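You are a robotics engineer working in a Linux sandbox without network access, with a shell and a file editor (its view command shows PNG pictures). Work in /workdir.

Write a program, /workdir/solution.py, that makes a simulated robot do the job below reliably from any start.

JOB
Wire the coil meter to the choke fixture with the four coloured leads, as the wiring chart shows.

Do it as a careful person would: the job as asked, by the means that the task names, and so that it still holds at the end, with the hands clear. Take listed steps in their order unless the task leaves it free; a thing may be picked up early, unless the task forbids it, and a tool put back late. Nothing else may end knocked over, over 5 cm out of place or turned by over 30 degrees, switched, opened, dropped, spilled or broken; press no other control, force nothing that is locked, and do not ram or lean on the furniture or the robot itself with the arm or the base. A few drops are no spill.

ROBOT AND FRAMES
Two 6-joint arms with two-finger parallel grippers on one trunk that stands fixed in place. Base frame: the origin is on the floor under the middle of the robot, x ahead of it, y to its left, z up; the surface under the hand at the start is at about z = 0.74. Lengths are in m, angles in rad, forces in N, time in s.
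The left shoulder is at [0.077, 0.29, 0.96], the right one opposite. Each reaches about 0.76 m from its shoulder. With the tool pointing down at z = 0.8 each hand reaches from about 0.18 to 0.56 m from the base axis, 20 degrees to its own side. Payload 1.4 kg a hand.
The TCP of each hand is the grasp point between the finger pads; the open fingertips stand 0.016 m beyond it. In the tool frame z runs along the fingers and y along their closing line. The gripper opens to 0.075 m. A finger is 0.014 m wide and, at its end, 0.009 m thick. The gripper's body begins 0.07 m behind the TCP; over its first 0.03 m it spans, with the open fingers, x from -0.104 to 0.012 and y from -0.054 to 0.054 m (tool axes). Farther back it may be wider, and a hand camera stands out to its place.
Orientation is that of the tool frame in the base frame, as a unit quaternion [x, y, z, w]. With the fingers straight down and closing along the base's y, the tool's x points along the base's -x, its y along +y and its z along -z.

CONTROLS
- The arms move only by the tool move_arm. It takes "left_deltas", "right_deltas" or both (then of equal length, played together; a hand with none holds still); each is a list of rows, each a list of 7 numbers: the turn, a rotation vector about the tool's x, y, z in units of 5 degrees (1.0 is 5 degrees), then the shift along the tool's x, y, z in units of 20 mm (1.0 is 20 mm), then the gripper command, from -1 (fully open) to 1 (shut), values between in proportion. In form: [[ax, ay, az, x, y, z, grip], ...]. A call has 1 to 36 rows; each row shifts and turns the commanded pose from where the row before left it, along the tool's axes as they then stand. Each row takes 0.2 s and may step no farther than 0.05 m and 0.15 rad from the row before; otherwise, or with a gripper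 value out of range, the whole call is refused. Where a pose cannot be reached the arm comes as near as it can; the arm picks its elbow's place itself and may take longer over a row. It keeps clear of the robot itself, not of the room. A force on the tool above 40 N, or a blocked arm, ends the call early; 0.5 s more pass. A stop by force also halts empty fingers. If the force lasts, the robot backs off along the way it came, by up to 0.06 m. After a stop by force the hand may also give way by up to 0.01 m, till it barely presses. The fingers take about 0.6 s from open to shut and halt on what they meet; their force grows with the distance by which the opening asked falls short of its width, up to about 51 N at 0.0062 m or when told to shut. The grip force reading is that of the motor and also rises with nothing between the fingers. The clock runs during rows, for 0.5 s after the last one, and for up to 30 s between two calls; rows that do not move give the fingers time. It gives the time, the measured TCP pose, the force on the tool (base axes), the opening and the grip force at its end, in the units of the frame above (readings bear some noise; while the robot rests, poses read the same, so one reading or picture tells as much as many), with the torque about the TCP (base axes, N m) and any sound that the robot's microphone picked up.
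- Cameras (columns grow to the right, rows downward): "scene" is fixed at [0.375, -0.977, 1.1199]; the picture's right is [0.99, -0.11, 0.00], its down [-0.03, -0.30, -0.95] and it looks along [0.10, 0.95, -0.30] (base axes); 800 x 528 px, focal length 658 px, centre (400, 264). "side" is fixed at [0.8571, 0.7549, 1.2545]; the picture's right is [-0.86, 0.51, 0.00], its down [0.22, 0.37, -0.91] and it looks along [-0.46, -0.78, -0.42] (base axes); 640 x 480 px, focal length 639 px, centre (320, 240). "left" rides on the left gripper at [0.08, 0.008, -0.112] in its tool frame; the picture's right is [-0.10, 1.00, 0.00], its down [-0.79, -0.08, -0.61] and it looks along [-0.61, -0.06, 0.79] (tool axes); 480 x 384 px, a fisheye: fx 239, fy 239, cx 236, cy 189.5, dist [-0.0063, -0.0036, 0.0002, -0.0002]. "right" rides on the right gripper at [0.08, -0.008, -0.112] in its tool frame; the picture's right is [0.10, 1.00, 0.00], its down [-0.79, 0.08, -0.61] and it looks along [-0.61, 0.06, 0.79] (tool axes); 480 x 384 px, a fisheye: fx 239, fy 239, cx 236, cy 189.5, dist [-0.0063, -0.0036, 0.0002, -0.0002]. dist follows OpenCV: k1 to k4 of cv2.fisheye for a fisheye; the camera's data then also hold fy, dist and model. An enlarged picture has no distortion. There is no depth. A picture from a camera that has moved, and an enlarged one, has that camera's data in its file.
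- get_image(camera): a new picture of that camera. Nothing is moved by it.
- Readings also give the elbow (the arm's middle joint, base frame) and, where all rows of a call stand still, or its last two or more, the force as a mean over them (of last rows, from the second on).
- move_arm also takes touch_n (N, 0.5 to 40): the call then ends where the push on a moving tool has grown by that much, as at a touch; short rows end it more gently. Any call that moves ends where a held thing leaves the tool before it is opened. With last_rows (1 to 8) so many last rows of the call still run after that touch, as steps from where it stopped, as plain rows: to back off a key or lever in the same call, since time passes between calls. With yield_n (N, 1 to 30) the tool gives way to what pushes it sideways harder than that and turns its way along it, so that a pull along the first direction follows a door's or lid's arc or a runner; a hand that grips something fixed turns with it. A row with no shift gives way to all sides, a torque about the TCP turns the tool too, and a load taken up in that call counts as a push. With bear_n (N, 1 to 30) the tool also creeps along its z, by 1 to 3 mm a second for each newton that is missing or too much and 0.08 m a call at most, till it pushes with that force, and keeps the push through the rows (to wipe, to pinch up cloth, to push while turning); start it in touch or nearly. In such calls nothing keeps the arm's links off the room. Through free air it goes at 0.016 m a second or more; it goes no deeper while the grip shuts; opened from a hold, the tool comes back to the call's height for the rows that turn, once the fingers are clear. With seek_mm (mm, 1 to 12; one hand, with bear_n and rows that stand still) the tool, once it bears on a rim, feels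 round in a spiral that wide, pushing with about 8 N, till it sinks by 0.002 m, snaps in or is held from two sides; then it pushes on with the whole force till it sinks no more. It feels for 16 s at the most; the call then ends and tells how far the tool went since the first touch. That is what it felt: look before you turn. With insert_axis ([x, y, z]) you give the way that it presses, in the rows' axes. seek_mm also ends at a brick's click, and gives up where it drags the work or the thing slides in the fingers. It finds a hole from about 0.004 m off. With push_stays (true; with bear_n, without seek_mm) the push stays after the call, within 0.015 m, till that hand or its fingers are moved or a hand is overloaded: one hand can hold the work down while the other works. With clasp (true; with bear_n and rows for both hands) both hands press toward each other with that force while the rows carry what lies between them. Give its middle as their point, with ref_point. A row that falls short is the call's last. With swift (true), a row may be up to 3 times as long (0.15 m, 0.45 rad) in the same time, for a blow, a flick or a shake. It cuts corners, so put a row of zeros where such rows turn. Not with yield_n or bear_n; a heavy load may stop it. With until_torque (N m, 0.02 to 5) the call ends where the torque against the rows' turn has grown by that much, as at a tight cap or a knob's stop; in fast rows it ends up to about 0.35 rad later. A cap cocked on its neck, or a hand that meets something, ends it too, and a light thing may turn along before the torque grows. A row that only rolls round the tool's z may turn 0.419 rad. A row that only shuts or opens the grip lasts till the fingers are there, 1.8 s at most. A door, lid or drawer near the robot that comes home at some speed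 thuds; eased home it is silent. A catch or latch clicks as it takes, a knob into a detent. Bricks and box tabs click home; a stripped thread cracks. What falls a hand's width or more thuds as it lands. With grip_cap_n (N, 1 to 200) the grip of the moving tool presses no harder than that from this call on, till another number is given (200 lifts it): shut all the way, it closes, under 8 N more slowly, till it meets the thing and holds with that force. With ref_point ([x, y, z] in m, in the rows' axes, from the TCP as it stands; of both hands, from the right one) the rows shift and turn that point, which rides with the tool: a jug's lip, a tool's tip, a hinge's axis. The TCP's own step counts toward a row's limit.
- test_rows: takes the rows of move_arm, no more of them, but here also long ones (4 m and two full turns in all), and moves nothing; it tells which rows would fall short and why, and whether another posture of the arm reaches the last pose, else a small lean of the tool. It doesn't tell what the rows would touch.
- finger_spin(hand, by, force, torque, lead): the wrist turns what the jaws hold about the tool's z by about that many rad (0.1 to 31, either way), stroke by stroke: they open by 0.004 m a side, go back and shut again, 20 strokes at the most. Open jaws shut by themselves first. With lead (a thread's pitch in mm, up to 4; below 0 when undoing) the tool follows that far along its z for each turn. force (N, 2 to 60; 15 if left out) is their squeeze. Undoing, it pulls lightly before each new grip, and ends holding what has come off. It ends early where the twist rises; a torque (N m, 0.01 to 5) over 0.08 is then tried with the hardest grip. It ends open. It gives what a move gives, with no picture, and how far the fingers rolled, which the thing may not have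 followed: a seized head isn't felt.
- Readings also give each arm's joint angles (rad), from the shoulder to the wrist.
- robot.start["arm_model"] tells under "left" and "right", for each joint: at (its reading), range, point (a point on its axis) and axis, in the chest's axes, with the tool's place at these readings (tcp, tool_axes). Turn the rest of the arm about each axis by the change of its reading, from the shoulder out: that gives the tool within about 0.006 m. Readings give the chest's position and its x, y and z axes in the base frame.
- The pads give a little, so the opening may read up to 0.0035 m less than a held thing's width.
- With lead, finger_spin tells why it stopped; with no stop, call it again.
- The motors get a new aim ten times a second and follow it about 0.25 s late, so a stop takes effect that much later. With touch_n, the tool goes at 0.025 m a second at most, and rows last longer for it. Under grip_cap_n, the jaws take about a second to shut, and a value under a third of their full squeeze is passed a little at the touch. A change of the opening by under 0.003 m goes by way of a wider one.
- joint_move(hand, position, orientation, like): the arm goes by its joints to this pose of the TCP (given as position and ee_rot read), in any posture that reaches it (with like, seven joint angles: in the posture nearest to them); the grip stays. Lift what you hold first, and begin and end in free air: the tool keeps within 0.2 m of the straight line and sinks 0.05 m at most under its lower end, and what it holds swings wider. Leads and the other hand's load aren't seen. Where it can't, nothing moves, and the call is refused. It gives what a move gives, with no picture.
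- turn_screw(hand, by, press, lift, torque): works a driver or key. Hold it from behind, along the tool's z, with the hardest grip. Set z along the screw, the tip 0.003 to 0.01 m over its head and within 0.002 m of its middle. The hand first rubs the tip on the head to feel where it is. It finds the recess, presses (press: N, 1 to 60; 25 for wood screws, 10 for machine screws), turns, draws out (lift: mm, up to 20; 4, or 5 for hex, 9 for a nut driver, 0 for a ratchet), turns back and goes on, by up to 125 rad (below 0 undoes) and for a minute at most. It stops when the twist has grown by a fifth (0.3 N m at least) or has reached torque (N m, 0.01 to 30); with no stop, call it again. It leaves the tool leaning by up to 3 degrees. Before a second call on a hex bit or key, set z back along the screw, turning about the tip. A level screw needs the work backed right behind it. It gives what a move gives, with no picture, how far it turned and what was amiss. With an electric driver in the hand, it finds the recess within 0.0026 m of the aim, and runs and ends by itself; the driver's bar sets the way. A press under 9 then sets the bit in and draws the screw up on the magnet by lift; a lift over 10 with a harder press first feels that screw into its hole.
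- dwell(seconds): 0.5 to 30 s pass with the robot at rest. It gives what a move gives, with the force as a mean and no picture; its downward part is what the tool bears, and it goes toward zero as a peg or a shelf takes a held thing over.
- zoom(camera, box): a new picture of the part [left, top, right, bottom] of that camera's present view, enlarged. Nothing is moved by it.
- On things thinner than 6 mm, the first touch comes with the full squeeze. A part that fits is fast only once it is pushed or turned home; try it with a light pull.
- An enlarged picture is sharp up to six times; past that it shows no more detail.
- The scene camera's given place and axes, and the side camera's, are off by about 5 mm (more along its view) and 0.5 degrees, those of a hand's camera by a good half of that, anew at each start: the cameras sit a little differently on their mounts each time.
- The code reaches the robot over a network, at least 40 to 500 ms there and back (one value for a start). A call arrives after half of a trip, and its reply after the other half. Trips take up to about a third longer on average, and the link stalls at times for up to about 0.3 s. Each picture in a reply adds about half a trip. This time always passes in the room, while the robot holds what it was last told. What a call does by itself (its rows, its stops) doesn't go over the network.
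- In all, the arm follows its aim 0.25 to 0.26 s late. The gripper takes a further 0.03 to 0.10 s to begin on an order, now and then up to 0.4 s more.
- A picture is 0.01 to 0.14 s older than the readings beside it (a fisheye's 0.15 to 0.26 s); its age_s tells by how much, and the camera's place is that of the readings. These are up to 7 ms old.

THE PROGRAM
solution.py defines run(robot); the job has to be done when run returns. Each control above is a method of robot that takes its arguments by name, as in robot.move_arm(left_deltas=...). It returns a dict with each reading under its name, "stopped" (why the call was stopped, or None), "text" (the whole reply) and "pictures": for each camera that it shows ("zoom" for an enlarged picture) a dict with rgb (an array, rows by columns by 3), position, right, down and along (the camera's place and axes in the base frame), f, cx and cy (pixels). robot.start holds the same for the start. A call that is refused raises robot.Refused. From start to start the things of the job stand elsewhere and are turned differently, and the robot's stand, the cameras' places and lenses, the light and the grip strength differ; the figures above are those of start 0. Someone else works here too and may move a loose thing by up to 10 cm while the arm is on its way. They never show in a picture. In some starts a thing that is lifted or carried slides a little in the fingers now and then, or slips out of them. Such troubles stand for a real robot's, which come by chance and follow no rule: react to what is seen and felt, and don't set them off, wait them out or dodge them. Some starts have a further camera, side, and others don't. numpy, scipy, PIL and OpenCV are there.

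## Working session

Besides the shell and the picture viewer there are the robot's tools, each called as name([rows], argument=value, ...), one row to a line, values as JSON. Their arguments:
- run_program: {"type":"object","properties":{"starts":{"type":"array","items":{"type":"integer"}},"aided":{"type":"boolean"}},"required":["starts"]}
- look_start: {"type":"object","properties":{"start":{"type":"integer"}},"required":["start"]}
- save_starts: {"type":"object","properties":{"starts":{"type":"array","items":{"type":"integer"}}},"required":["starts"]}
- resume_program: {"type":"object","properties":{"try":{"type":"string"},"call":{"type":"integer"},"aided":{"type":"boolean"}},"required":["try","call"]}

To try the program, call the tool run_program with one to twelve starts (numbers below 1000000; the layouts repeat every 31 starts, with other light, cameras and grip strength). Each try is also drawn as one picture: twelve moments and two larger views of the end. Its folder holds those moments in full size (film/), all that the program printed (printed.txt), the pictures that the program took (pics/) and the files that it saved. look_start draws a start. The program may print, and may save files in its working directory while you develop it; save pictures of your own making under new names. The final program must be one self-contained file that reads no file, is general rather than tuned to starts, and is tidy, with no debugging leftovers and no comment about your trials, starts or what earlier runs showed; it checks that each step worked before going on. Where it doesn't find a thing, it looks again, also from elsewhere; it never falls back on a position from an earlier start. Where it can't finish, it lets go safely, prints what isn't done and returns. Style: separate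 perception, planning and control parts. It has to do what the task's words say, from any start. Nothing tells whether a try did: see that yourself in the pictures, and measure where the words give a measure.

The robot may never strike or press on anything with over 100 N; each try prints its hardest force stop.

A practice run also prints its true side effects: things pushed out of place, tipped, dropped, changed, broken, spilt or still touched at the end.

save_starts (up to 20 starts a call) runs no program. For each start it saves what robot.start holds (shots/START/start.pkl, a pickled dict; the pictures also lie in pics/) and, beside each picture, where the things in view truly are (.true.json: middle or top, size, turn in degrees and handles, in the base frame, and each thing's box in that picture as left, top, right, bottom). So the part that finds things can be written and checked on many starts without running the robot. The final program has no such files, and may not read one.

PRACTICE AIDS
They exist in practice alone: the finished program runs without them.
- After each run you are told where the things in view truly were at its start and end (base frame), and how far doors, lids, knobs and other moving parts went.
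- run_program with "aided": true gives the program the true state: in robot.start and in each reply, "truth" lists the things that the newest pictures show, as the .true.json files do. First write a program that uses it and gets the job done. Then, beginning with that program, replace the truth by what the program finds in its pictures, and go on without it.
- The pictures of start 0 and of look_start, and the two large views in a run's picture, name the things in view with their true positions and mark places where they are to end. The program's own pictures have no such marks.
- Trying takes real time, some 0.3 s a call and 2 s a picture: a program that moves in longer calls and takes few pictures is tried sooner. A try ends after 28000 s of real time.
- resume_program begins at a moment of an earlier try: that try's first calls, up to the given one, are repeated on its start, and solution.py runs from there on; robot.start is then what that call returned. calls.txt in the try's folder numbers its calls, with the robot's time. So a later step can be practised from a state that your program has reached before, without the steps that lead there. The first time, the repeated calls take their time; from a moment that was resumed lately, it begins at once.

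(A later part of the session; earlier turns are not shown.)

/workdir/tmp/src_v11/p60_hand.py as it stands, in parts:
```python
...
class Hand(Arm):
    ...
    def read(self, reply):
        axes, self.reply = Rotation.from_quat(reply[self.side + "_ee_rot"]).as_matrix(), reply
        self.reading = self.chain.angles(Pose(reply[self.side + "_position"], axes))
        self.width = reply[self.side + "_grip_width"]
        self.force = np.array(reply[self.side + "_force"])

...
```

View /workdir/tmp/a.png

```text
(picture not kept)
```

```bash
cd /workdir; cat src/p55_grips.py; sed -n 1,200p src/p00_head.py | grep -nE "^[A-Z_, ]+ =" 
```

```text
# ======================================================================
# Planning: taking, turning over and plugging in
# ======================================================================
# A lying plug is best taken with the fingers leaning towards its pin, so that a turn of the wrist
# stands it upright. One that is held more squarely is swivelled upright in a light grip, with its
# tip in the socket. It is pushed in until it stands by itself; a steeper grip then presses it home.

TIP_MARGIN = 0.0013
FIRST_STOP, SEATED_GAP = 0.004, 0.0018
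STAND_FORCE, HOME_FORCE, UNPLUG_FORCE, STEADYING_FORCE, MOST_PULL = 5.5, 18.0, 11.0, 8.0, 16.0
SWIVEL_SQUEEZE, FULL_SQUEEZE = 4, 200
BOX_FRICTION = 14.0
PASSING_OPENING = 0.026
JOINT_STIFFNESS = np.array([80.0, 80.0, 80.0, 10.0, 10.0, 10.0])

# aside is how far the middle of the fingers is beside the plug, to take in a second one.
Grip = namedtuple("Grip", "tilt reversed aside", defaults=(False, 0.0))
PLUGGING_GRIP, SQUARE_GRIP = Grip(np.radians(-32)), Grip(0.0)
DIRECT_GRIPS = [PLUGGING_GRIP, Grip(np.radians(-12)), SQUARE_GRIP]
MOVING_GRIPS = [Grip(np.radians(tilt), reverse) for reverse in (False, True)
                for tilt in (0, 12, -12, 24, 34)]

# The bench's front edge, and how far to its sides plugs may be laid: to within a margin of the edges.
Bench = namedtuple("Bench", "front right left")
SIDE_MARGIN = 0.08

# What bears on where a loose plug is laid: its socket, the socket that has the lead's other end
# (or None), the points of its cable, the poses that have not helped so far, and the bench.
Errand = namedtuple("Errand", "socket mate cable used bench")

# An arm takes a tracked plug with a grip. If spot is given it lays the plug there, and either
# swivels it to the square grip (regrip) or leaves it to be taken anew. With a length it takes
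# the cable instead, that far behind the plug.
Pick = namedtuple("Pick", "arm track grip spot regrip length", defaults=(0.0,))


def grip_pose(plug, grip, lift=0.0):
    """The tool's pose on a lying plug, with the fingertips by lift above what it lies on."""
    axes = tool_axes(heading(plug.R[:, 2]) + (0 if grip.reversed else np.pi), grip.tilt)
    height = lift + TIP_MARGIN + FINGER_HALF * abs(np.sin(grip.tilt))
    return Pose(plug.apply([height - PLUG_RADIUS, grip.aside, 0]) - FINGERTIP * axes[:, 2], axes)


def held_pose(grip):
    """Where a plug sits in the hand with a grip."""
    plug = lying_plug(np.zeros(3), 0)
    return grip_pose(plug, grip).inverse() @ plug


def slant(held):
    """How far a held plug is from the angle that it has in the plugging grip."""
    return np.arctan2(held.R[0, 2], held.R[2, 2]) - np.pi / 2 - PLUGGING_GRIP.tilt


def straightened(held):
    """A held plug swivelled so as to have no slant, unless the wrist can make up for it."""
    turn = slant(held) if slant(held) > 0.05 else 0
    return held.turned(rotation([0, -turn, 0]), held.apply([0, 0, -0.7 * FINGER_HALF]))


def plugging_pose(socket, azimuth, held, height):
    """The tool's pose, turned as for plugging in, that has a held plug's tip this high over a socket."""
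    tool = upright_plug(socket, azimuth, 0) @ straightened(held).inverse()
    return tool.shifted(socket + height * UP - tip_of(tool @ held))


def loaded(arm, q, point, force):
    """How much farther the soft joints have to be sent to push with a force at a point."""
    return arm.chain.jacobian(q, point)[:3].T @ force / JOINT_STIFFNESS


def can_press(arm, room, tool, point, force, direction=-UP, opening=PASSING_OPENING):
    """Whether the arm reaches a pose, and the farther pose that makes it push, with room to spare."""
    if not arm.reaches(tool) or room.clearance(tool, opening) < 0.002:
        return False
    q = arm.chain.angles(tool)
    farther = arm.chain.pose(q + loaded(arm, q, point, force * direction))
    return arm.reaches(farther, 0.02) and room.clearance(farther, 0.013, [Room.TRUNK]) > 0.008


def homing_pose(arm, room, socket, azimuth):
    """The steepest grip on a standing plug that can press it home."""
    for tilt in np.radians([20, 26, 32, 38, 44]):
        axes = tool_axes(azimuth, tilt)
        tool = Pose(socket + (FIRST_STOP + PLUG_HALF - 0.001) * UP - FINGERTIP * axes[:, 2], axes)
        if can_press(arm, room, tool, socket, HOME_FORCE):
            return tool
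    return None


def can_plug(arm, room, socket, azimuth, held):
    """Whether an arm can set a held plug on a socket from this direction, and push it in."""
    stages = (held, -0.003), (straightened(held), FIRST_STOP - PIN_LENGTH)
    return (all(can_press(arm, room, plugging_pose(socket, azimuth, *stage), socket, STAND_FORCE) for stage in stages)
            and arm.reaches(plugging_pose(socket, azimuth, held, 0.03)))


def plugging_azimuth(arm, room, box, socket, held):
    """The direction from which an arm best brings a held plug to a socket; None if it cannot."""
    square, outward = heading(box.R[:, 0]), arm.outward(socket)
    azimuths = sorted(square + np.radians(np.arange(-50, 51, 5)),
                      key=lambda a: (a - square) ** 2 + 0.6 * (a - outward) ** 2)
    return next((azimuth for azimuth in azimuths if can_plug(arm, room, socket, azimuth, held)
                 and homing_pose(arm, room, socket, azimuth)), None)


def can_take(arm, room, plug, grip, slack=0.0):
    """Whether an arm can set its fingers round a plug; slack is room to spare."""
    tool, more = grip_pose(plug, grip, 0.008), 2 * abs(grip.aside)
    others = [block for block in room.lying if all(
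        np.linalg.norm(block.pose.p - plug.apply([0, y, 0])) > 0.01 + more for y in (0, 2 * grip.aside))]
    return (all(arm.reaches(tool.shifted(up * UP), 0.03 + 5 * slack) for up in (-0.008, 0.02))
            and room.clearance(tool, 0.024 + more, [room.TRUNK, room.back, *room.boxes, *room.standing])
            > 0.003 + slack
            and (not others or room.clearance(grip_pose(plug, grip), 0.018 + more, others) > 0.5 * slack))


def taking_pose(arm, room, track, grip, slack, most_skew=0.3):
    """A plug's pose, turned as little as lets an arm take it (the fingers square it up); or None."""
    skews = sorted(0.07 * np.arange(-7, 8), key=abs)
    poses = (lying_plug(track.pose.p, heading(track.pose.R[:, 2]) + skew)
             for skew in skews if abs(skew) <= most_skew)
    return next((plug for plug in poses if can_take(arm, room, plug, grip, slack)), None)


def in_the_open(arms, room, track):
    """Whether a plug lies on the bench where some arm could take it, but for other plugs."""
    room = copy.copy(room)
    room.lying = []
    return track.pose.p[2] < BENCH + 0.02 and any(
        taking_pose(arm, room, track, grip, 0.003) for grip in [*MOVING_GRIPS, PLUGGING_GRIP] for arm in arms)


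def laying_spots(room, errand, plug, margin=0.03):
    """Free places on the bench for a plug: those clear of cables first, and the nearest first.

    The cable is springy, so the plug should keep its heading or else point away from it.
    """
    def turns_from(direction):
        return np.arccos(np.clip(np.sum(pins * unit(direction * [1, 1, 0]), axis=1), -1, 1))

    bench = errand.bench
    others = [block for block in room.lying if np.linalg.norm(block.pose.p - plug.p) > 0.01]
    x, y, turn = (v.ravel() for v in np.meshgrid(np.arange(bench.front + 0.01 + margin, 0.48, 0.015),
                                                 np.arange(bench.right, bench.left, 0.03),
                                                 np.radians(np.arange(-75, 76, 15))))
    places = np.column_stack([x, y, np.full(len(x), BENCH + PLUG_RADIUS)])
    pins = -np.column_stack([np.cos(turn), np.sin(turn), 0 * turn])
    free = np.all([room.distances(places + along * pins, others + room.boxes) > margin
                   for along in (0.025, -0.015)], axis=0)
    if errand.mate is not None:
        free &= np.linalg.norm(places - errand.mate, axis=1) < 0.36
    for used in errand.used:
        free &= (np.linalg.norm(places - used.p, axis=1) > 0.055) | (turns_from(used.R[:, 2]) > 0.6)
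    cable = np.vstack([plug.apply([0, 0, -0.1]), errand.cable[np.linalg.norm(errand.cable - plug.p, axis=1) < 0.2]])
    costs = (np.linalg.norm(places - plug.p, axis=1) + 0.4 * np.linalg.norm(places - errand.socket, axis=1)
             + 0.05 * np.abs(turn) + 0.07 * turns_from(plug.R[:, 2]) + 0.06 * turns_from(places - cable.mean(axis=0)))
    crossed = []
    for k in np.flatnonzero(free)[np.argsort(costs[free])]:
        spot = lying_plug(places[k], np.pi + turn[k])
        if room.cables_at(spot, 0.035, 0.04, 0.025):
            crossed.append(spot)
        else:
            yield spot
    yield from crossed


def possible_picks(arms, room, box, errand, tracks):
    """Ways to get one of some plugs ready for a socket on a box, the most direct first."""
    @functools.cache
    def pluggers(grip):
        return [arm for arm in arms if plugging_azimuth(arm, room, box, errand.socket, held_pose(grip)) is not None]

    tracks = sorted(tracks, key=lambda track: np.linalg.norm(track.pose.p - errand.socket))
    for grip, track in itertools.product(DIRECT_GRIPS, tracks):
        for arm in pluggers(grip):
            plug = taking_pose(arm, room, track, grip, 0.003)
            if plug and (grip is SQUARE_GRIP or not room.cables_at(plug, 0.012, 0.03, 0.018)):
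                yield Pick(arm, track, grip, None, False)
    last = SQUARE_GRIP if pluggers(SQUARE_GRIP) else PLUGGING_GRIP
    for regrip, track in itertools.product((True, False) if last is SQUARE_GRIP else (False,), tracks):
        holds = [(arm, grip) for grip in MOVING_GRIPS for arm in (pluggers(last) if regrip else arms)
                 if not (regrip and (grip.reversed or grip.tilt <= 0)) and taking_pose(arm, room, track, grip, 0.002)]
        for spot in laying_spots(room, errand, levelled(track.pose)):
            if not holds:
                break
            takers = [arm for arm in pluggers(last) if can_take(arm, room, spot, last, 0.006 if regrip else 0.02)]
            for arm, grip in list(holds):
                if (arm in takers if regrip else takers) and can_take(arm, room, spot, grip, 0.005):
                    holds.remove((arm, grip))
                    yield Pick(arm, track, grip, spot, regrip)


def run_in(arm, room, tool, direction):
    """Poses by which a hand sinks to a pose along a direction, so that a cable trails behind."""
    for run in (0.09, 0.06, 0.03, 0):
        way = [tool.shifted(up * UP - share * run * direction)
               for share, up in ((1, 0.045), (0.5, 0.018), (0, 0.008))]
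        if all(arm.reaches(pose, 0.02) and room.clearance(pose, 0.013) > 0.008 for pose in way[:2]):
            break
    return way


def steadying_pose(arm, room, box, other):
    """A pose with the shut fingertips on a box's front, far to this arm's side and clear of the other hand."""
    for aside, tilt, share in itertools.product((0.085, 0.054, 0.018), np.radians([25, 35, 45]), (1, 0.6)):
        point = box.apply([0.8 * LABEL_X, arm.sign * aside, 0])
        axes = tool_axes(share * arm.outward(point), tilt)
        tool = Pose(point + FINGER_HALF * np.sin(tilt) * UP - FINGERTIP * axes[:, 2], axes)
        apart = min(hands_apart(tool.shifted(up * UP), other) for up in (0, 0.08))
        if apart > 0.045 and can_press(arm, room, tool.shifted(0.005 * UP), point, STEADYING_FORCE):
            return tool
    return None


def side_spot(arm, room, errand, grip):
    """A spot well beside the boxes, on an arm's side, at which to lay a whole lead out; or None."""
    edge = max(arm.sign * block.pose.p[1] for block in room.boxes) + BOX_HALF
    aim = lying_plug([errand.bench.front + 0.1, arm.sign * (edge + 0.25), BENCH], np.pi)
    spots = laying_spots(room, errand._replace(socket=aim.p, cable=np.zeros((0, 3)), used=[]), aim)
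    return next((spot for spot in itertools.islice(spots, 1500)
                 if all(can_take(arm, room, spot, each, 0.01) for each in (grip, SQUARE_GRIP))), None)


def hoisting_picks(arms, room, errand, tracks):
    """Ways to take a lead by one of some plugs in order to hoist it."""
    grips = sorted(MOVING_GRIPS, key=lambda grip: (grip.reversed, abs(grip.tilt - 0.33)))
    for arm, track, grip in itertools.product(arms, tracks, grips):
        spot = taking_pose(arm, room, track, grip, 0.003) and side_spot(arm, room, errand, grip)
        if spot:
            yield Pick(arm, track, grip, spot, False)


def hoisting_pose(arm, place):
    """A pose at a place, or as near as the arm gets, with the wrist rolled so that a pull cannot swivel the plug."""
    roll = rotation(arm.sign * min(5 * (place[2] - BENCH - 0.14), 1.5) * UP)
    outward = arm.outward(place)
    poses = (Pose(place - short * bearing(outward), tool_axes(outward, tilt) @ roll)
             for short in np.arange(0, 0.2, 0.03) for tilt in np.arange(0.4, 2.15, 0.1))
    return next(filter(arm.reaches, poses), None)


def hoisting_path(arm, start, anchor, mate, landing, onward):
    """Joint angles that raise a lead over the anchor, where it leaves a box, and lay it out again.

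    Pulled straight up, the lead takes the box's weight off itself and does not drag it along.
    It is then drawn on, clear of the other leads, and paid out in a loop from the landing.
    """
    offset, side = (anchor - start.p) * [1, 1, 0], onward[-1].p[1]
    places = [anchor - 0.025 * unit(offset) + rise * UP for rise in (0.14, 0.25, 0.35, 0.45, 0.6)]
    places += [np.array([landing[0], side + 0.03 * arm.sign, BENCH + 0.78]), landing + 0.58 * UP,
               np.array([landing[0] + 0.27, side, BENCH + 0.3])]
    poses = [hoisting_pose(arm, place) for place in places if mate is None or np.linalg.norm(place - mate) < 0.47]
    poses = [start, start.shifted(0.3 * offset + 0.07 * UP), *filter(None, poses), *onward]
    return [q for a, b in itertools.pairwise(poses) for q in arm.line(a, b)]


def lookout(arm, spot, grip):
    """A pose over a spot from which the camera of the hand that holds the plug sees the bench's edges."""
    poses = [grip_pose(spot, grip._replace(tilt=tilt), 0.12) for tilt in (-0.15, 0, 0.15, 0.3)]
    return next(filter(arm.reaches, poses), poses[-1])


def way_in(bench, cable):
    """The way in from those of the bench's edges that a cable reaches; zero if there are none."""
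    x, y, _ = cable.T
    beyond = [x < bench.front + 0.01, y < bench.right - 0.9 * SIDE_MARGIN, y > bench.left + 0.9 * SIDE_MARGIN]
    return (np.sum(beyond, axis=1) > 4) @ np.array([[0.05, 0, 0], [0, 0.04, 0], [0, -0.04, 0]])


def spreading_picks(arms, room, tracks):
    """Ways to take a plug together with another that lies too close beside it."""
    for track, other in itertools.product(tracks, room.lying):
        _, aside, along = levelled(track.pose).local(other.pose.p)
        if 0.007 < abs(aside) < 0.026 and abs(along) < 0.025:
            for tilt, arm in itertools.product(np.radians([0, 12, -12, 24, 34]), arms):
                if taking_pose(arm, room, track, Grip(tilt, False, aside / 2), 0.002):
                    yield Pick(arm, track, Grip(tilt, False, aside / 2), None, False)


def dragging_picks(arms, room, errand, holds):
    """Ways to take a lead by its cable and lay its plug in the open."""
    for (hold, length), arm, grip in itertools.product(holds, arms, MOVING_GRIPS):
        if can_take(arm, room, hold, grip, 0.004) and not room.cables_at(hold, 0.015, 0.015, 0.018):
            places = (spot.shifted(-length * spot.R[:, 2])
                      for spot in itertools.islice(laying_spots(room, errand, hold, 0.06), 600))
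            place = next((place for place in places if can_take(arm, room, place, grip, 0.01)), None)
            if place:
                yield Pick(arm, expected(hold, [0] * 3, [0, 0]), grip, place, False, length)


def squared(held):
    """A plug's pose in the hand once the closing fingers have squared it up between them."""
    pin = unit(held.R[:, 2] * [1, 0, 1])
    return Pose(held.p * [1, 0, 1], turn_onto(held.R[:, 2], pin) @ held.R)


def box_middle(box):
    return box.apply([(BOX_FRONT + BOX_BACK) / 2, 0, 0])


def misplacement(box, home):
    """How far a box is from where it stood, as a share of what is allowed."""
    return np.hypot(np.linalg.norm(box_middle(box) - box_middle(home)) / 0.05, box.gap(home)[1] / np.radians(30))


def box_pushes(box, home):
    """Pushes on a box's sides that bring it nearer home, the best first: point, direction and length."""
    middle, spread, pushes = box_middle(box), 0.075, []
    for side, share, length in itertools.product(np.arange(4) * np.pi / 2, np.linspace(-0.8, 0.8, 5), (0.015, 0.03)):
        out = bearing(side)
        lever = box.R @ ((out + share * np.cross(UP, out)) * [(BOX_BACK - BOX_FRONT) / 2, BOX_HALF, 0])
        direction = -box.R @ out
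        moment = np.cross(lever, direction) / spread
        shift = length / (1 + moment @ moment)
        moved = box.turned(rotation(shift * moment / spread), middle).shifted(shift * direction)
        pushes.append((misplacement(moved, home), on_bench(middle + lever), direction, length))
    return [push[1:] for push in sorted(pushes, key=lambda push: push[0]) if push[0] < misplacement(box, home) - 0.08]


def pushing_pose(arm, room, point, direction):
    """A pose with the shut fingertips, and nothing else, just before a point low on a box's side; or None."""
    for swing, tilt, lean in itertools.product((0, 0.6, -0.6, 1.2, -1.2), (0.15, 0.45, 0.75), (0.3, 0.55)):
        axes = rotation(lean * np.cross(direction, UP)) @ tool_axes(arm.outward(point) + swing, tilt)
        tool = Pose(point + 0.018 * UP - 0.018 * direction - FINGERTIP * axes[:, 2], axes)
        if (all(can_press(arm, room, tool.shifted(up * UP), point, BOX_FRICTION, direction, 0) for up in (0, 0.05))
                and room.clearance(tool.shifted(-0.01 * UP), 0, room.boxes) > 0.007
                and room.clearance(tool.shifted(0.018 * direction), 0, room.standing) > 0.005):
            return tool
    return None
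20:UP = np.array([0.0, 0.0, 1.0])
```

```bash
cd /workdir; cat > tmp/t50.py <<'E'
import re,glob,sys
for f in sorted(glob.glob('runs/03[56]*/log.txt')):
    cur=[];out=[]
    for l in open(f):
        m=re.match(r'#(\d+) \S+ play (\w+) \d+ \[(.*?)\] strain (\S+) F \((.*?)\)',l)
        if m: last=(int(m[1]),float(m[3].split()[2]),float(m[4]),[float(v) for v in m[5].split()])
        if ' TUG ' in l: cur.append(last)
        elif (' END ' in l) and cur:
            lo=[c for c in cur if c[1]<1.22]; hi=[c for c in cur if c[1]>=1.22]
            out.append(f"#{cur[0][0]} lo {max(c[2] for c in lo):.0f}/{min(c[3][2] for c in lo):.0f}N hi "+(f"{max(c[2] for c in hi):.0f}/{min(c[3][2] for c in hi):.0f}N" if hi else '-')); cur=[]
    print(f[5:-8],' | '.join(out))
E
python tmp/t50.py; echo; for f in runs/0{29,3}*/log.txt; do grep -H " DONE " $f | awk '$6=="None" || $6+0>1.8' | cut -c6-150; done
```

```text
035_start15 
035_start21 
035_start3 
035_start9 
036_start125 #136 lo 40/-10N hi 9/-4N | #411 lo 22/-2N hi 34/-4N | #461 lo 31/-2N hi 45/-3N | #520 lo 26/-4N hi 34/-4N | #610 lo 15/-2N hi 44/-2N | #715 lo 30/-2N hi 28/-4N | #790 lo 36/-3N hi 46/-3N | #876 lo 31/-4N hi 46/-3N | #1040 lo 49/-4N hi 70/-3N
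036_start127 #132 lo 29/-10N hi 6/-4N
036_start128 #130 lo 48/-15N hi 9/-5N
036_start129 #132 lo 26/-7N hi 10/-3N
036_start131 #120 lo 9/-2N hi 7/-3N
036_start133 #125 lo 19/-10N hi 9/-2N | #501 lo 8/-2N hi 128/-7N | #545 lo 8/-1N hi 153/-10N | #881 lo 66/-2N hi - | #944 lo 85/-1N hi - | #995 lo 41/-2N hi -
036_start138 #223 lo 60/-16N hi - | #261 lo 32/-8N hi 64/-17N | #303 lo 34/-8N hi 100/-14N | #495 lo 41/-9N hi 8/-3N
036_start139 #125 lo 41/-12N hi 8/-3N
036_start142 #147 lo 29/-9N hi 5/-1N | #283 lo 6/-2N hi - | #358 lo 7/-3N hi - | #431 lo 6/-3N hi - | #505 lo 9/-2N hi 10/-4N | #610 lo 9/-3N hi 12/-4N
036_start144 #224 lo 36/-14N hi 9/-4N | #358 lo 9/-2N hi 6/-3N | #562 lo 9/-1N hi 5/-4N | #782 lo 35/-12N hi 6/-2N
036_start148 #129 lo 72/-15N hi 40/-2N | #308 lo 10/-2N hi 8/-5N | #487 lo 36/-10N hi 9/-4N
036_start153 #156 lo 47/-10N hi 8/-4N

029_start41/log.txt:#343 615s DONE blue meter 6.6 (([0.406 0.029 0.805] -94.0 8) ([0.248 0.185 0.747] -105.0 90))
029_start53/log.txt:#472 820s DONE red fixture 6.7 (([0.371 0.037 0.791] -66.0 7) ([0.374 -0.263 0.747] 10.0 90))
029_start59/log.txt:#224 387s DONE yellow fixture None (([0.453 0.251 0.800] -104.0 0) ([0.481 0.051 0.790] 15.0 6))
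031_start76/log.txt:#360 534s DONE blue meter 8.9 (([0.339 0.400 0.747] -155.0 90) ([0.464 0.088 0.806] -100.0 12))
031_start76/log.txt:#739 1149s DONE blue meter None (([0.560 -0.188 0.786] -130.0 0) ([0.463 0.088 0.806] -45.0 9))
031_start90/log.txt:#508 789s DONE blue fixture 6.3 (([0.453 0.179 0.800] -84.0 1) ([0.468 -0.057 0.792] -57.0 4))
033_start67/log.txt:#229 376s DONE red meter 4.0 (([0.468 -0.077 0.786] -74.0 0) ([0.503 0.188 0.806] -55.0 1))
033_start79/log.txt:#391 606s DONE blue meter 6.5 (([0.326 0.085 0.747] -113.0 90) ([0.506 -0.021 0.805] -101.0 7))
033_start81/log.txt:#401 696s DONE blue meter 5.7 (([0.406 0.338 0.747] -139.0 90) ([0.556 0.179 0.804] -104.0 7))
033_start91/log.txt:#544 883s DONE blue fixture None (([0.503 -0.150 0.793] -125.0 8) ([0.503 0.079 0.800] -110.0 0))
034_start94/log.txt:#359 669s DONE blue fixture 4.5 (([0.438 0.033 0.800] -63.0 1) ([0.392 -0.194 0.790] -123.0 4))
034_start96/log.txt:#924 1537s DONE red fixture 2.1 (([0.476 -0.075 0.786] -136.0 0) ([0.527 -0.130 0.783] 55.0 79))
036_start131/log.txt:#530 886s DONE red meter 6.2 (([0.463 -0.074 0.786] -85.0 0) ([0.506 0.187 0.805] -88.0 6))
036_start133/log.txt:#667 1095s DONE blue meter 9.3 (([0.456 -0.022 0.807] 22.0 10) ([0.344 0.037 0.748] -128.0 82))
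036_start133/log.txt:#835 1424s DONE blue meter 9.0 (([0.458 -0.020 0.806] 50.0 13) ([0.398 -0.218 0.786] 165.0 1))
036_start138/log.txt:#666 1080s DONE red meter 7.5 (([0.504 -0.073 0.786] -52.0 0) ([0.526 0.205 0.805] -1.000 9))
036_start144/log.txt:#765 1222s DONE blue fixture None (([0.459 0.038 0.800] -156.0 0) ([0.382 -0.199 0.793] 131.0 8))
036_start153/log.txt:#618 977s DONE red fixture 8.0 (([0.503 0.187 0.800] -30.0 1) ([0.502 -0.078 0.791] -14.0 12))
```

```bash
cd /workdir; for r in "036_start131 505 530" "036_start138 645 666" "036_start153 595 618" "036_start144 745 765"; do set -- $r; awk -v a=$2 -v b=$3 '{n=substr($1,2)+0; if(n>=a && n<=b) print}' runs/$1/log.txt | grep -E " (play|SNAG|home|PICK|stand|DONE|CHECK) " | sed 's/(stops so far: .)//' | cut -c1-170; echo; done
```

```text
#505 834s stand red meter tip [-0.5 -0.1 -7.0] lean [5.6 -0.3] held [-4.1 1.0 -2.2] -5.8 (([0.463 -0.074 0.786] -85.0 0) ([0.500 0.187 0.807] -84.0 6))
#506 841s play left 19 [0.476 0.197 0.815] strain 2.7 F (-3.7 1.100 4.0) w 0.011 
#508 841s stand red meter tip [-0.3 -0.1 -7.1] lean [5.5 -0.4] held [-4.0 1.0 -2.1] -5.0 (([0.463 -0.074 0.786] -85.0 0) ([0.501 0.187 0.807] -84.0 6))
#509 844s play left 1 [0.477 0.197 0.814] strain 2.1 F (-0.400 0.600 0.300) w 0.026 
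#509 844s home red meter 4.0 [13.5 -0.5 0.7] (([0.463 -0.074 0.786] -85.0 0) ([0.501 0.187 0.807] -84.0 6))
#510 847s play left 13 [0.482 0.197 0.817] strain 7.3 F (-2.2 -0.700 0.400) w 0.026 
#511 847s home red meter 8.7 [7.9 -1.2 -1.8] (([0.463 -0.074 0.786] -85.0 0) ([0.507 0.185 0.806] -90.0 12))
#512 849s play left 3 [0.490 0.198 0.818] strain 1.192 F (-2.3 0.700 0.700) w 0.026 
#513 849s home red meter 8.9 [1.5 0.1 0.6] (([0.463 -0.074 0.786] -85.0 0) ([0.508 0.185 0.806] -90.0 14))
#514 851s play left 1 [0.491 0.197 0.818] strain 1.369 F (-2.3 -0.400 -0.900) w 0.010 
#515 857s play left 26 [0.492 0.197 0.816] strain 7.3 F (-2.9 0.000 4.4) w 0.011 
#516 858s play left 1 [0.493 0.196 0.812] strain 3.5 F (1.000 0.100 0.700) w 0.026 
#517 858s home red meter 9.1 [0.2 -0.4 7.4] (([0.463 -0.074 0.786] -85.0 0) ([0.509 0.187 0.806] -90.0 14))
#518 860s play left 3 [0.492 0.196 0.819] strain 1.715 F (0.400 -0.100 -0.400) w 0.026 
#519 860s home red meter 9.2 [-1.1 0.5 1.8] (([0.463 -0.074 0.786] -85.0 0) ([0.508 0.186 0.806] -90.0 14))
#520 862s play left 1 [0.493 0.196 0.819] strain 0.832 F (-0.200 -0.100 -0.200) w 0.011 
#521 869s play left 31 [0.493 0.196 0.817] strain 7.3 F (-2.9 1.300 4.0) w 0.011 
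#522 870s play left 1 [0.493 0.196 0.813] strain 3.9 F (-1.700 -0.200 1.000) w 0.026 
#523 870s home red meter 8.3 [0.1 -0.7 6.0] (([0.463 -0.074 0.786] -85.0 0) ([0.507 0.187 0.807] -89.0 9))
#524 872s play left 3 [0.492 0.196 0.818] strain 1.653 F (-0.200 0.100 -0.600) w 0.026 
#525 872s home red meter 8.5 [0.5 -0.5 2.2] (([0.463 -0.074 0.786] -85.0 0) ([0.507 0.186 0.807] -88.0 10))
#526 874s play left 1 [0.493 0.196 0.818] strain 1.059 F (-0.800 -0.200 -0.100) w 0.011 
#527 882s play left 35 [0.493 0.196 0.816] strain 5.9 F (-2.7 1.800 3.5) w 0.011 
#528 883s play left 1 [0.493 0.196 0.816] strain 5.8 F (-1.400 0.300 0.500) w 0.026 
#529 883s home red meter 6.2 [0.4 -0.5 3.7] (([0.463 -0.074 0.786] -85.0 0) ([0.506 0.187 0.805] -88.0 6))
#530 886s play left 5 [0.463 0.199 0.832] strain 5.3 F (1.600 -0.500 -0.600) w 0.026 
#530 886s DONE red meter 6.2 (([0.463 -0.074 0.786] -85.0 0) ([0.506 0.187 0.805] -88.0 6))

#645 1042s play left 3 [0.521 0.211 0.820] strain 3.8 F (-2.2 1.100 1.200) w 0.026 
#646 1042s home red meter 6.9 [3.6 1.0 -1.4] (([0.504 -0.073 0.786] -51.0 0) ([0.526 0.205 0.805] 0.000 7))
#647 1043s play left 2 [0.523 0.211 0.818] strain 3.0 F (-3.6 1.400 1.500) w 0.026 
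#648 1043s home red meter 7.1 [2.6 1.7 0.8] (([0.504 -0.073 0.786] -51.0 0) ([0.526 0.205 0.805] 0.000 8))
#649 1045s play left 1 [0.523 0.209 0.818] strain 1.441 F (-4.4 2.0 2.0) w 0.011 
#650 1051s play left 27 [0.523 0.209 0.818] strain 6.6 F (-4.0 1.700 5.4) w 0.011 
#651 1052s play left 1 [0.523 0.209 0.817] strain 5.7 F (-2.7 0.600 2.5) w 0.026 
#652 1052s home red meter 7.1 [2.2 0.6 2.5] (([0.504 -0.073 0.786] -51.0 0) ([0.526 0.206 0.805] 0.000 9))
#653 1054s play left 1 [0.524 0.208 0.816] strain 4.7 F (-2.3 0.700 3.2) w 0.011 
#654 1061s play left 32 [0.525 0.208 0.815] strain 6.6 F (-2.6 -0.100 6.1) w 0.011 
#655 1062s play left 1 [0.524 0.209 0.811] strain 2.6 F (-1.500 0.800 2.3) w 0.026 
#656 1062s home red meter 7.1 [3.4 1.0 8.4] (([0.504 -0.073 0.786] -52.0 0) ([0.527 0.205 0.805] 0.000 10))
#657 1064s play left 3 [0.524 0.209 0.816] strain 4.4 F (-2.0 1.600 0.400) w 0.026 
#658 1064s home red meter 7.5 [1.6 1.0 4.4] (([0.504 -0.073 0.786] -52.0 0) ([0.527 0.205 0.805] 1.000 10))
#659 1066s play left 1 [0.525 0.208 0.816] strain 0.846 F (-1.400 1.500 -0.400) w 0.011 
#660 1074s play left 37 [0.525 0.208 0.815] strain 6.4 F (-1.800 1.100 3.4) w 0.011 
#661 1074s play left 37 [0.525 0.208 0.815] strain 6.3 F (-2.3 1.100 4.0) w 0.011 
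#662 1075s play left 1 [0.526 0.209 0.813] strain 4.9 F (-0.100 1.600 1.800) w 0.026 
#663 1075s home red meter 7.2 [1.7 1.3 6.9] (([0.504 -0.073 0.786] -52.0 0) ([0.527 0.205 0.805] -1.000 10))
#664 1077s play left 3 [0.525 0.210 0.818] strain 2.4 F (-1.600 0.700 0.400) w 0.026 
#665 1077s home red meter 7.5 [1.1 1.8 2.0] (([0.504 -0.073 0.786] -52.0 0) ([0.526 0.205 0.805] -1.000 9))
#666 1080s play left 5 [0.503 0.213 0.836] strain 13.6 F (1.500 -0.700 -0.200) w 0.026 
#666 1080s DONE red meter 7.5 (([0.504 -0.073 0.786] -52.0 0) ([0.526 0.205 0.805] -1.000 9))

#595 937s play right 13 [0.488 -0.078 0.808] strain 8.5 F (-3.8 -1.000 1.900) w 0.026 
#596 937s home red fixture 6.7 [7.9 3.6 -5.1] (([0.503 0.187 0.800] -29.0 1) ([0.500 -0.078 0.791] -20.0 7))
#597 939s play right 3 [0.492 -0.078 0.805] strain 5.0 F (-4.3 -0.500 1.700) w 0.026 
#598 939s home red fixture 7.0 [4.6 3.0 -1.1] (([0.503 0.187 0.800] -29.0 1) ([0.501 -0.078 0.791] -19.0 9))
#599 941s play right 2 [0.494 -0.079 0.805] strain 3.1 F (0.800 0.800 0.700) w 0.026 
#600 941s home red fixture 7.2 [3.1 1.7 -0.4] (([0.503 0.187 0.800] -29.0 1) ([0.501 -0.078 0.791] -19.0 10))
#601 943s play right 1 [0.495 -0.080 0.804] strain 2.2 F (-2.1 -0.500 1.900) w 0.011 
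#602 949s play right 27 [0.495 -0.080 0.803] strain 6.5 F (-6.1 -0.500 6.4) w 0.011 
#603 950s play right 1 [0.496 -0.078 0.799] strain 3.2 F (-4.8 0.000 2.8) w 0.026 
#604 950s home red fixture 7.7 [3.3 1.0 5.4] (([0.503 0.187 0.800] -29.0 1) ([0.502 -0.078 0.791] -19.0 12))
#605 952s play right 3 [0.495 -0.078 0.801] strain 5.3 F (-4.8 -0.800 1.400) w 0.026 
#606 952s home red fixture 7.8 [3.5 1.4 4.3] (([0.503 0.187 0.800] -29.0 1) ([0.501 -0.078 0.791] -19.0 12))
#607 953s play right 2 [0.497 -0.079 0.806] strain 0.479 F (0.000 2.1 1.800) w 0.026 
#608 953s home red fixture 7.2 [1.6 0.3 0.7] (([0.503 0.187 0.800] -29.0 1) ([0.501 -0.078 0.791] -19.0 11))
#609 955s play right 1 [0.496 -0.081 0.805] strain 1.790 F (-3.7 0.100 -0.100) w 0.011 
#610 962s play right 33 [0.497 -0.080 0.804] strain 6.2 F (-5.2 -0.900 3.9) w 0.011 
#611 963s play right 1 [0.498 -0.080 0.804] strain 6.4 F (-3.4 1.300 1.800) w 0.026 
#612 963s home red fixture 7.5 [0.3 -0.7 1.6] (([0.503 0.187 0.800] -30.0 1) ([0.501 -0.078 0.791] -17.0 11))
#613 965s play right 1 [0.497 -0.080 0.802] strain 4.8 F (-5.2 -0.800 1.700) w 0.011 
#614 973s play right 38 [0.498 -0.079 0.802] strain 7.1 F (-1.900 1.200 4.9) w 0.011 
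#615 974s play right 38 [0.498 -0.079 0.801] strain 6.5 F (-5.3 -0.500 3.1) w 0.011 
#616 975s play right 1 [0.499 -0.078 0.801] strain 6.1 F (-3.6 0.600 2.4) w 0.026 
#617 975s home red fixture 8.0 [-0.2 0.2 5.4] (([0.503 0.187 0.800] -30.0 1) ([0.502 -0.078 0.791] -14.0 12))
#618 977s play right 5 [0.486 -0.086 0.823] strain 21.9 F (1.200 -0.300 -1.000) w 0.027 
#618 977s DONE red fixture 8.0 (([0.503 0.187 0.800] -30.0 1) ([0.502 -0.078 0.791] -14.0 12))

#745 1197s play left 7 [0.389 -0.201 0.808] strain 1.102 F (0.900 1.000 0.400) w 0.011 
#747 1197s stand blue fixture tip [0.4 0.5 2.2] lean [-31.3 -0.1] held [1.6 0.5 -2.9] 33.1 (([0.459 0.038 0.800] -156.0 0) ([0.392 -0.204 0.798] 144.0 33))
#748 1200s play left 8 [0.387 -0.201 0.802] strain 22.6 F (-1.700 0.800 4.7) w 0.011 
#749 1201s play left 1 [0.388 -0.200 0.801] strain 22.2 F (-1.100 0.700 2.8) w 0.013 
#750 1203s play left 7 [0.372 -0.195 0.801] strain 43.2 F (2.7 -2.5 1.400) w 0.013 
#751 1204s play left 1 [0.370 -0.194 0.800] strain 41.4 F (2.8 -2.2 2.2) w 0.011 
#752 1206s play left 4 [0.373 -0.193 0.801] strain 3.4 F (-0.700 -1.100 0.300) w 0.011 
#754 1206s stand blue fixture tip [-0.4 0.0 -4.3] lean [-4.7 -0.7] held [-3.0 0.6 -6.8] 4.9 (([0.459 0.038 0.800] -156.0 0) ([0.380 -0.199 0.796] 139.0 4))
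#755 1212s play left 20 [0.373 -0.192 0.797] strain 2.4 F (-1.500 1.500 2.6) w 0.011 
#757 1212s stand blue fixture tip [-0.6 -0.4 -7.3] lean [-4.2 -1.3] held [-2.9 0.6 -6.8] 5.0 (([0.459 0.038 0.800] -156.0 0) ([0.380 -0.199 0.793] 139.0 4))
#758 1214s play left 1 [0.372 -0.193 0.796] strain 1.328 F (0.100 -0.200 0.100) w 0.026 
#758 1214s home blue fixture 4.0 [8.7 -1.5 5.5] (([0.459 0.038 0.800] -156.0 0) ([0.380 -0.199 0.793] 139.0 4))
#759 1216s play left 10 [0.370 -0.193 0.806] strain 7.2 F (-2.1 3.2 0.300) w 0.026 
#760 1216s home blue fixture 8.5 [5.6 -4.0 -5.5] (([0.459 0.038 0.800] -156.0 0) ([0.382 -0.199 0.793] 132.0 9))
#761 1218s play left 3 [0.375 -0.195 0.802] strain 4.1 F (-1.300 -1.200 1.800) w 0.026 
#762 1218s home blue fixture 5.8 [3.1 -3.6 0.5] (([0.459 0.038 0.800] -156.0 0) ([0.382 -0.199 0.793] 132.0 9))
#763 1220s play left 2 [0.375 -0.195 0.802] strain 3.8 F (-2.1 1.200 0.200) w 0.026 
#765 1222s play left 5 [0.356 -0.179 0.817] strain 12.9 F (0.800 -1.500 0.100) w 0.026 
#765 1222s DONE blue fixture None (([0.459 0.038 0.800] -156.0 0) ([0.382 -0.199 0.793] 131.0 8))
```

```bash
cd /workdir; awk '{n=substr($1,2)+0; if(n>=205 && n<=345) print}' runs/036_start138/log.txt | grep -E " (TUG|SNAG|PICK|DRAW|EDGE|HOLD) |stopped" | sed 's/(stops so far: .)//' | cut -c1-170
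```

```text
#210 336s DRAW blue [0.424 0.184 0.740]
#210 336s PICK blue left [0.356 0.227 0.745] 147.4 24   ([0.348 0.451 0.746] 180.0) (([0.373 0.265 0.747] -123.0 90) ([0.349 0.227 0.747] -123.0 90))
#222 356s HOLD right [0.435 0.025 0.804] [0.442 0.030 0.820] [-1.1 -2.0 11.9] 0.077
#223 357s TUG 10.7 [0.366 0.217 0.799] [4.4 -2.2 -8.5] 11.2
#224 359s TUG 19.5 [0.382 0.204 0.845] [2.2 -0.5 -12.5] 11.1
#225 361s TUG 30.0 [0.388 0.200 0.890] [-1.5 0.4 -11.8] 11.1
#226 363s TUG 32.7 [0.388 0.200 0.946] [0.7 0.1 -10.2] 11.1
#227 365s TUG 31.9 [0.391 0.197 1.000] [1.8 -0.3 -11.9] 11.1
#228 366s TUG 28.7 [0.394 0.193 1.062] [-1.0 1.0 -13.8] 11.1
#229 368s TUG 43.9 [0.394 0.192 1.106] [2.3 -0.9 -13.4] 11.1
#230 370s TUG 55.7 [0.388 0.194 1.154] [3.5 -1.0 -11.0] 11.1
#231 372s TUG 59.8 [0.388 0.194 1.209] [0.3 1.7 -16.4] 11.1
#231 372s SNAG 59.8 [0.388 0.194 1.209]
#248 399s DRAW blue [0.424 0.184 0.740]
#248 399s PICK blue left [0.386 0.224 0.746] -137.6 24   ([0.348 0.481 0.746] 180.0) (([0.541 0.242 0.750] 155.0 101) ([0.377 0.220 0.747] -48.0 90))
#260 422s HOLD right [0.437 0.041 0.804] [0.440 0.043 0.818] [-1.7 -1.9 9.6] 0.072
#261 424s TUG 2.2 [0.389 0.213 0.810] [1.100 0.100 -1.200] 11.2
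#262 426s TUG 2.3 [0.401 0.202 0.869] [-0.200 -0.700 -0.600] 11.2
#263 428s TUG 2.1 [0.403 0.201 0.924] [0.000 0.500 -0.600] 11.2
#264 430s TUG 3.2 [0.402 0.200 0.988] [-3.0 1.3 -2.1] 11.2
#265 432s TUG 3.7 [0.402 0.199 1.041] [-1.100 1.200 -0.600] 11.2
#266 434s TUG 2.8 [0.404 0.199 1.098] [-0.1 -0.1 -1.4] 11.2
#267 436s TUG 3.0 [0.402 0.199 1.163] [1.5 0.9 2.1] 11.2
#268 437s TUG 32.4 [0.393 0.204 1.189] [-0.7 1.0 -8.5] 11.3
#269 439s TUG 64.1 [0.395 0.198 1.221] [1.8 1.3 -16.6] 11.3
#269 439s SNAG 64.1 [0.395 0.198 1.221]
#290 476s DRAW blue [0.424 0.184 0.740]
#290 476s PICK blue left [0.406 0.209 0.746] -148.4 24   ([0.348 0.481 0.746] 180.0) (([0.531 0.241 0.750] 156.0 101) ([0.393 0.202 0.749] -47.0 77))
#302 497s HOLD right [0.440 0.048 0.804] [0.441 0.048 0.817] [0.3 -1.0 9.8] 0.051
#303 499s TUG 3.0 [0.405 0.201 0.810] [0.100 0.000 -0.800] 11.3
#304 502s TUG 4.0 [0.403 0.201 0.873] [0.500 -1.000 -0.500] 11.3
#305 504s TUG 3.6 [0.403 0.201 0.929] [-0.900 -0.200 -0.600] 11.3
#306 506s TUG 2.3 [0.404 0.201 0.988] [-1.2 -0.3 -1.3] 11.3
#307 507s TUG 3.4 [0.403 0.200 1.048] [-0.600 -0.300 -0.600] 11.3
#308 509s TUG 2.7 [0.404 0.200 1.108] [-0.4 0.4 -1.3] 11.3
#309 511s TUG 4.2 [0.403 0.201 1.166] [-0.200 0.500 -0.800] 11.3
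#310 513s TUG 34.2 [0.397 0.202 1.196] [-0.8 -0.2 -8.0] 11.3
#311 514s TUG 61.7 [0.395 0.202 1.224] [1.1 1.1 -14.1] 11.6
#312 516s TUG 73.5 [0.405 0.191 1.263] [4.6 -0.5 -8.3] 11.5
#313 517s TUG 99.8 [0.405 0.234 1.272] [7.1 -2.4 -10.5] 11.5
#314 519s TUG 9.1 [0.4 0.3 1.4] [-0.2 -0.1 1.7] 11.5
#315 520s TUG 4.9 [0.4 0.4 1.4] [-0.1 0.0 -3.3] 11.5
#316 522s TUG 4.3 [0.4 0.4 1.5] [-0.2 -0.8 2.2] 11.5
#317 524s TUG 4.0 [0.4 0.5 1.5] [-0.700 -0.400 0.300] 11.3
#318 525s TUG 4.5 [0.3 0.5 1.5] [0.6 0.3 1.5] 11.3
#319 527s TUG 6.0 [0.3 0.5 1.5] [1.2 -0.5 2.4] 11.3
#320 529s TUG 5.5 [0.3 0.5 1.4] [0.2 0.0 1.3] 11.3
#321 530s TUG 4.4 [0.3 0.4 1.4] [0.000 -0.300 0.200] 11.3
#322 532s TUG 5.1 [0.4 0.4 1.3] [0.900 0.200 0.400] 11.4
#323 533s TUG 5.5 [0.391 0.429 1.269] [0.900 0.000 -0.100] 11.4
#324 535s TUG 5.4 [0.440 0.439 1.220] [-0.800 -0.100 0.400] 11.4
#325 536s TUG 4.0 [0.480 0.448 1.180] [0.000 -0.900 0.800] 11.4
#326 538s TUG 4.3 [0.518 0.457 1.139] [-2.2 0.4 -1.7] 11.4
#327 539s TUG 5.0 [0.562 0.467 1.092] [-1.5 -0.1 -1.5] 11.4
#328 541s TUG 4.6 [0.599 0.476 1.055] [-0.100 -0.600 -1.200] 11.4
#329 542s TUG 2.7 [0.592 0.480 1.006] [2.0 0.8 -0.5] 11.4
#330 544s TUG 3.5 [0.553 0.479 0.959] [1.6 0.4 1.0] 11.4
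#331 545s TUG 3.2 [0.520 0.478 0.916] [1.200 0.200 0.300] 11.4
#332 547s TUG 1.268 [0.481 0.480 0.868] [0.900 0.700 -0.400] 11.4
#333 549s TUG 1.980 [0.447 0.480 0.825] [-0.600 0.600 0.600] 11.4
#334 550s TUG 6.2 [0.407 0.482 0.788] [2.0 1.4 0.0] 11.4
#335 552s TUG 26.2 [0.363 0.488 0.779] [0.5 -0.6 4.2] 11.4
#338 557s EDGE blue [0.000 0.000 0.000] [0.348 0.421 0.740] 1 (([0.419 0.363 0.747] -3.0 90) ([0.337 0.476 0.867] -81.0 179))
```

```bash
cd /workdir; cat > tmp/t51.py <<'E'
import re,glob,collections
rows=[]
for f in sorted(glob.glob('runs/03[1346]*/log.txt')):
    L=open(f).read().split('\n'); last=None; pressed=False; k=0
    for l in L:
        m=re.match(r'#(\d+) \S+ (home|DONE) (\w+) (\w+) (\S+)',l)
        if m:
            gap=None if m[5]=='None' else float(m[5])
            tilts=[(float(a),int(b)) for a,b in re.findall(r' (0\.\d+)\] \S+ (\d+)\)',l)]
            z0=0.8 if m[4]=='meter' else 0.786
            t=[b for a,b in tilts if 0.002<a-z0<0.012 and b<30]
            if pressed and last: rows.append((k,last[0],last[1],gap is not None and gap<1.8)); k+=1
            pressed=False; last=(gap,t[0] if t else -1)
            if m[2]=='DONE': last=None; k=0
        m=re.match(r'#(\d+) \S+ play \w+ (\d+) .* w (\S+)',l)
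        if m and last and int(m[2])>15 and float(m[3])<0.014: pressed=True
for k in range(3):
    for lo,hi in ((0,5),(5,6),(6,7),(7,8),(8,20)):
        r=[x for x in rows if x[0]==k and lo<=x[1]<hi]
        if r: print(k,lo,hi,len(r),sum(x[3] for x in r),'tilts ok',sorted(x[2] for x in r if x[3])[-6:],'bad',sorted(x[2] for x in r if not x[3]))
E
python tmp/t51.py; grep -n "def standing_gap" -A32 src/p30_plugs.py
```

```text
0 0 5 43 42 tilts ok [2, 2, 2, 2, 2, 3] bad [1]
0 5 6 99 96 tilts ok [4, 4, 4, 5, 5, 6] bad [5, 6, 10]
0 6 7 103 91 tilts ok [5, 5, 5, 5, 6, 6] bad [6, 6, 6, 7, 7, 7, 7, 7, 8, 8, 8, 9]
0 7 8 51 25 tilts ok [5, 6, 6, 6, 7, 7] bad [3, 4, 5, 6, 6, 7, 7, 7, 7, 7, 7, 7, 7, 7, 8, 8, 8, 8, 8, 8, 9, 9, 9, 10, 10, 10]
0 8 20 24 1 tilts ok [6] bad [5, 6, 7, 7, 8, 10, 10, 10, 10, 10, 10, 11, 11, 11, 11, 12, 12, 12, 14, 14, 14, 14, 17]
1 0 5 15 14 tilts ok [4, 4, 4, 4, 4, 4] bad [-1]
1 5 6 15 15 tilts ok [5, 5, 5, 5, 6, 6] bad []
1 6 7 13 8 tilts ok [6, 6, 6, 6, 7, 8] bad [6, 7, 7, 9, 9]
1 7 8 13 5 tilts ok [4, 6, 7, 7, 7] bad [8, 8, 8, 9, 9, 10, 11, 14]
1 8 20 8 2 tilts ok [9, 10] bad [8, 9, 12, 13, 14, 17]
2 0 5 4 3 tilts ok [2, 3, 5] bad [-1]
2 5 6 5 5 tilts ok [5, 5, 6, 7, 7] bad []
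2 6 7 3 1 tilts ok [8] bad [8, 8]
2 7 8 2 0 tilts ok [] bad [10, 11]
2 8 20 5 2 tilts ok [8, 9] bad [10, 10, 15]
294:def standing_gap(view, colour, socket, fingers=None):
295-    """How far the body of the plug in a socket is above the panel; None if there is none."""
296-    plug = upright_plug(socket, heading(socket - view.pose.p), 0.003)
297-    track = sight_plug(view, colour, expected(plug, [0.0004, 0.0008, 0.004], [0.02, 0.02]), fingers, 0.45)
298-    return None if track is None else track.pose.p[2] - PLUG_HALF - socket[2]
299-
300-
301-def distinct(tracks):
302-    """The tracks that are not None, and of those that show the same plug only the first."""
303-    kept = []
304-    for track in filter(None, tracks):
305-        if all(np.linalg.norm(track.pose.p - other.pose.p) > 0.011 for other in kept):
306-            kept.append(track)
307-    return kept
```

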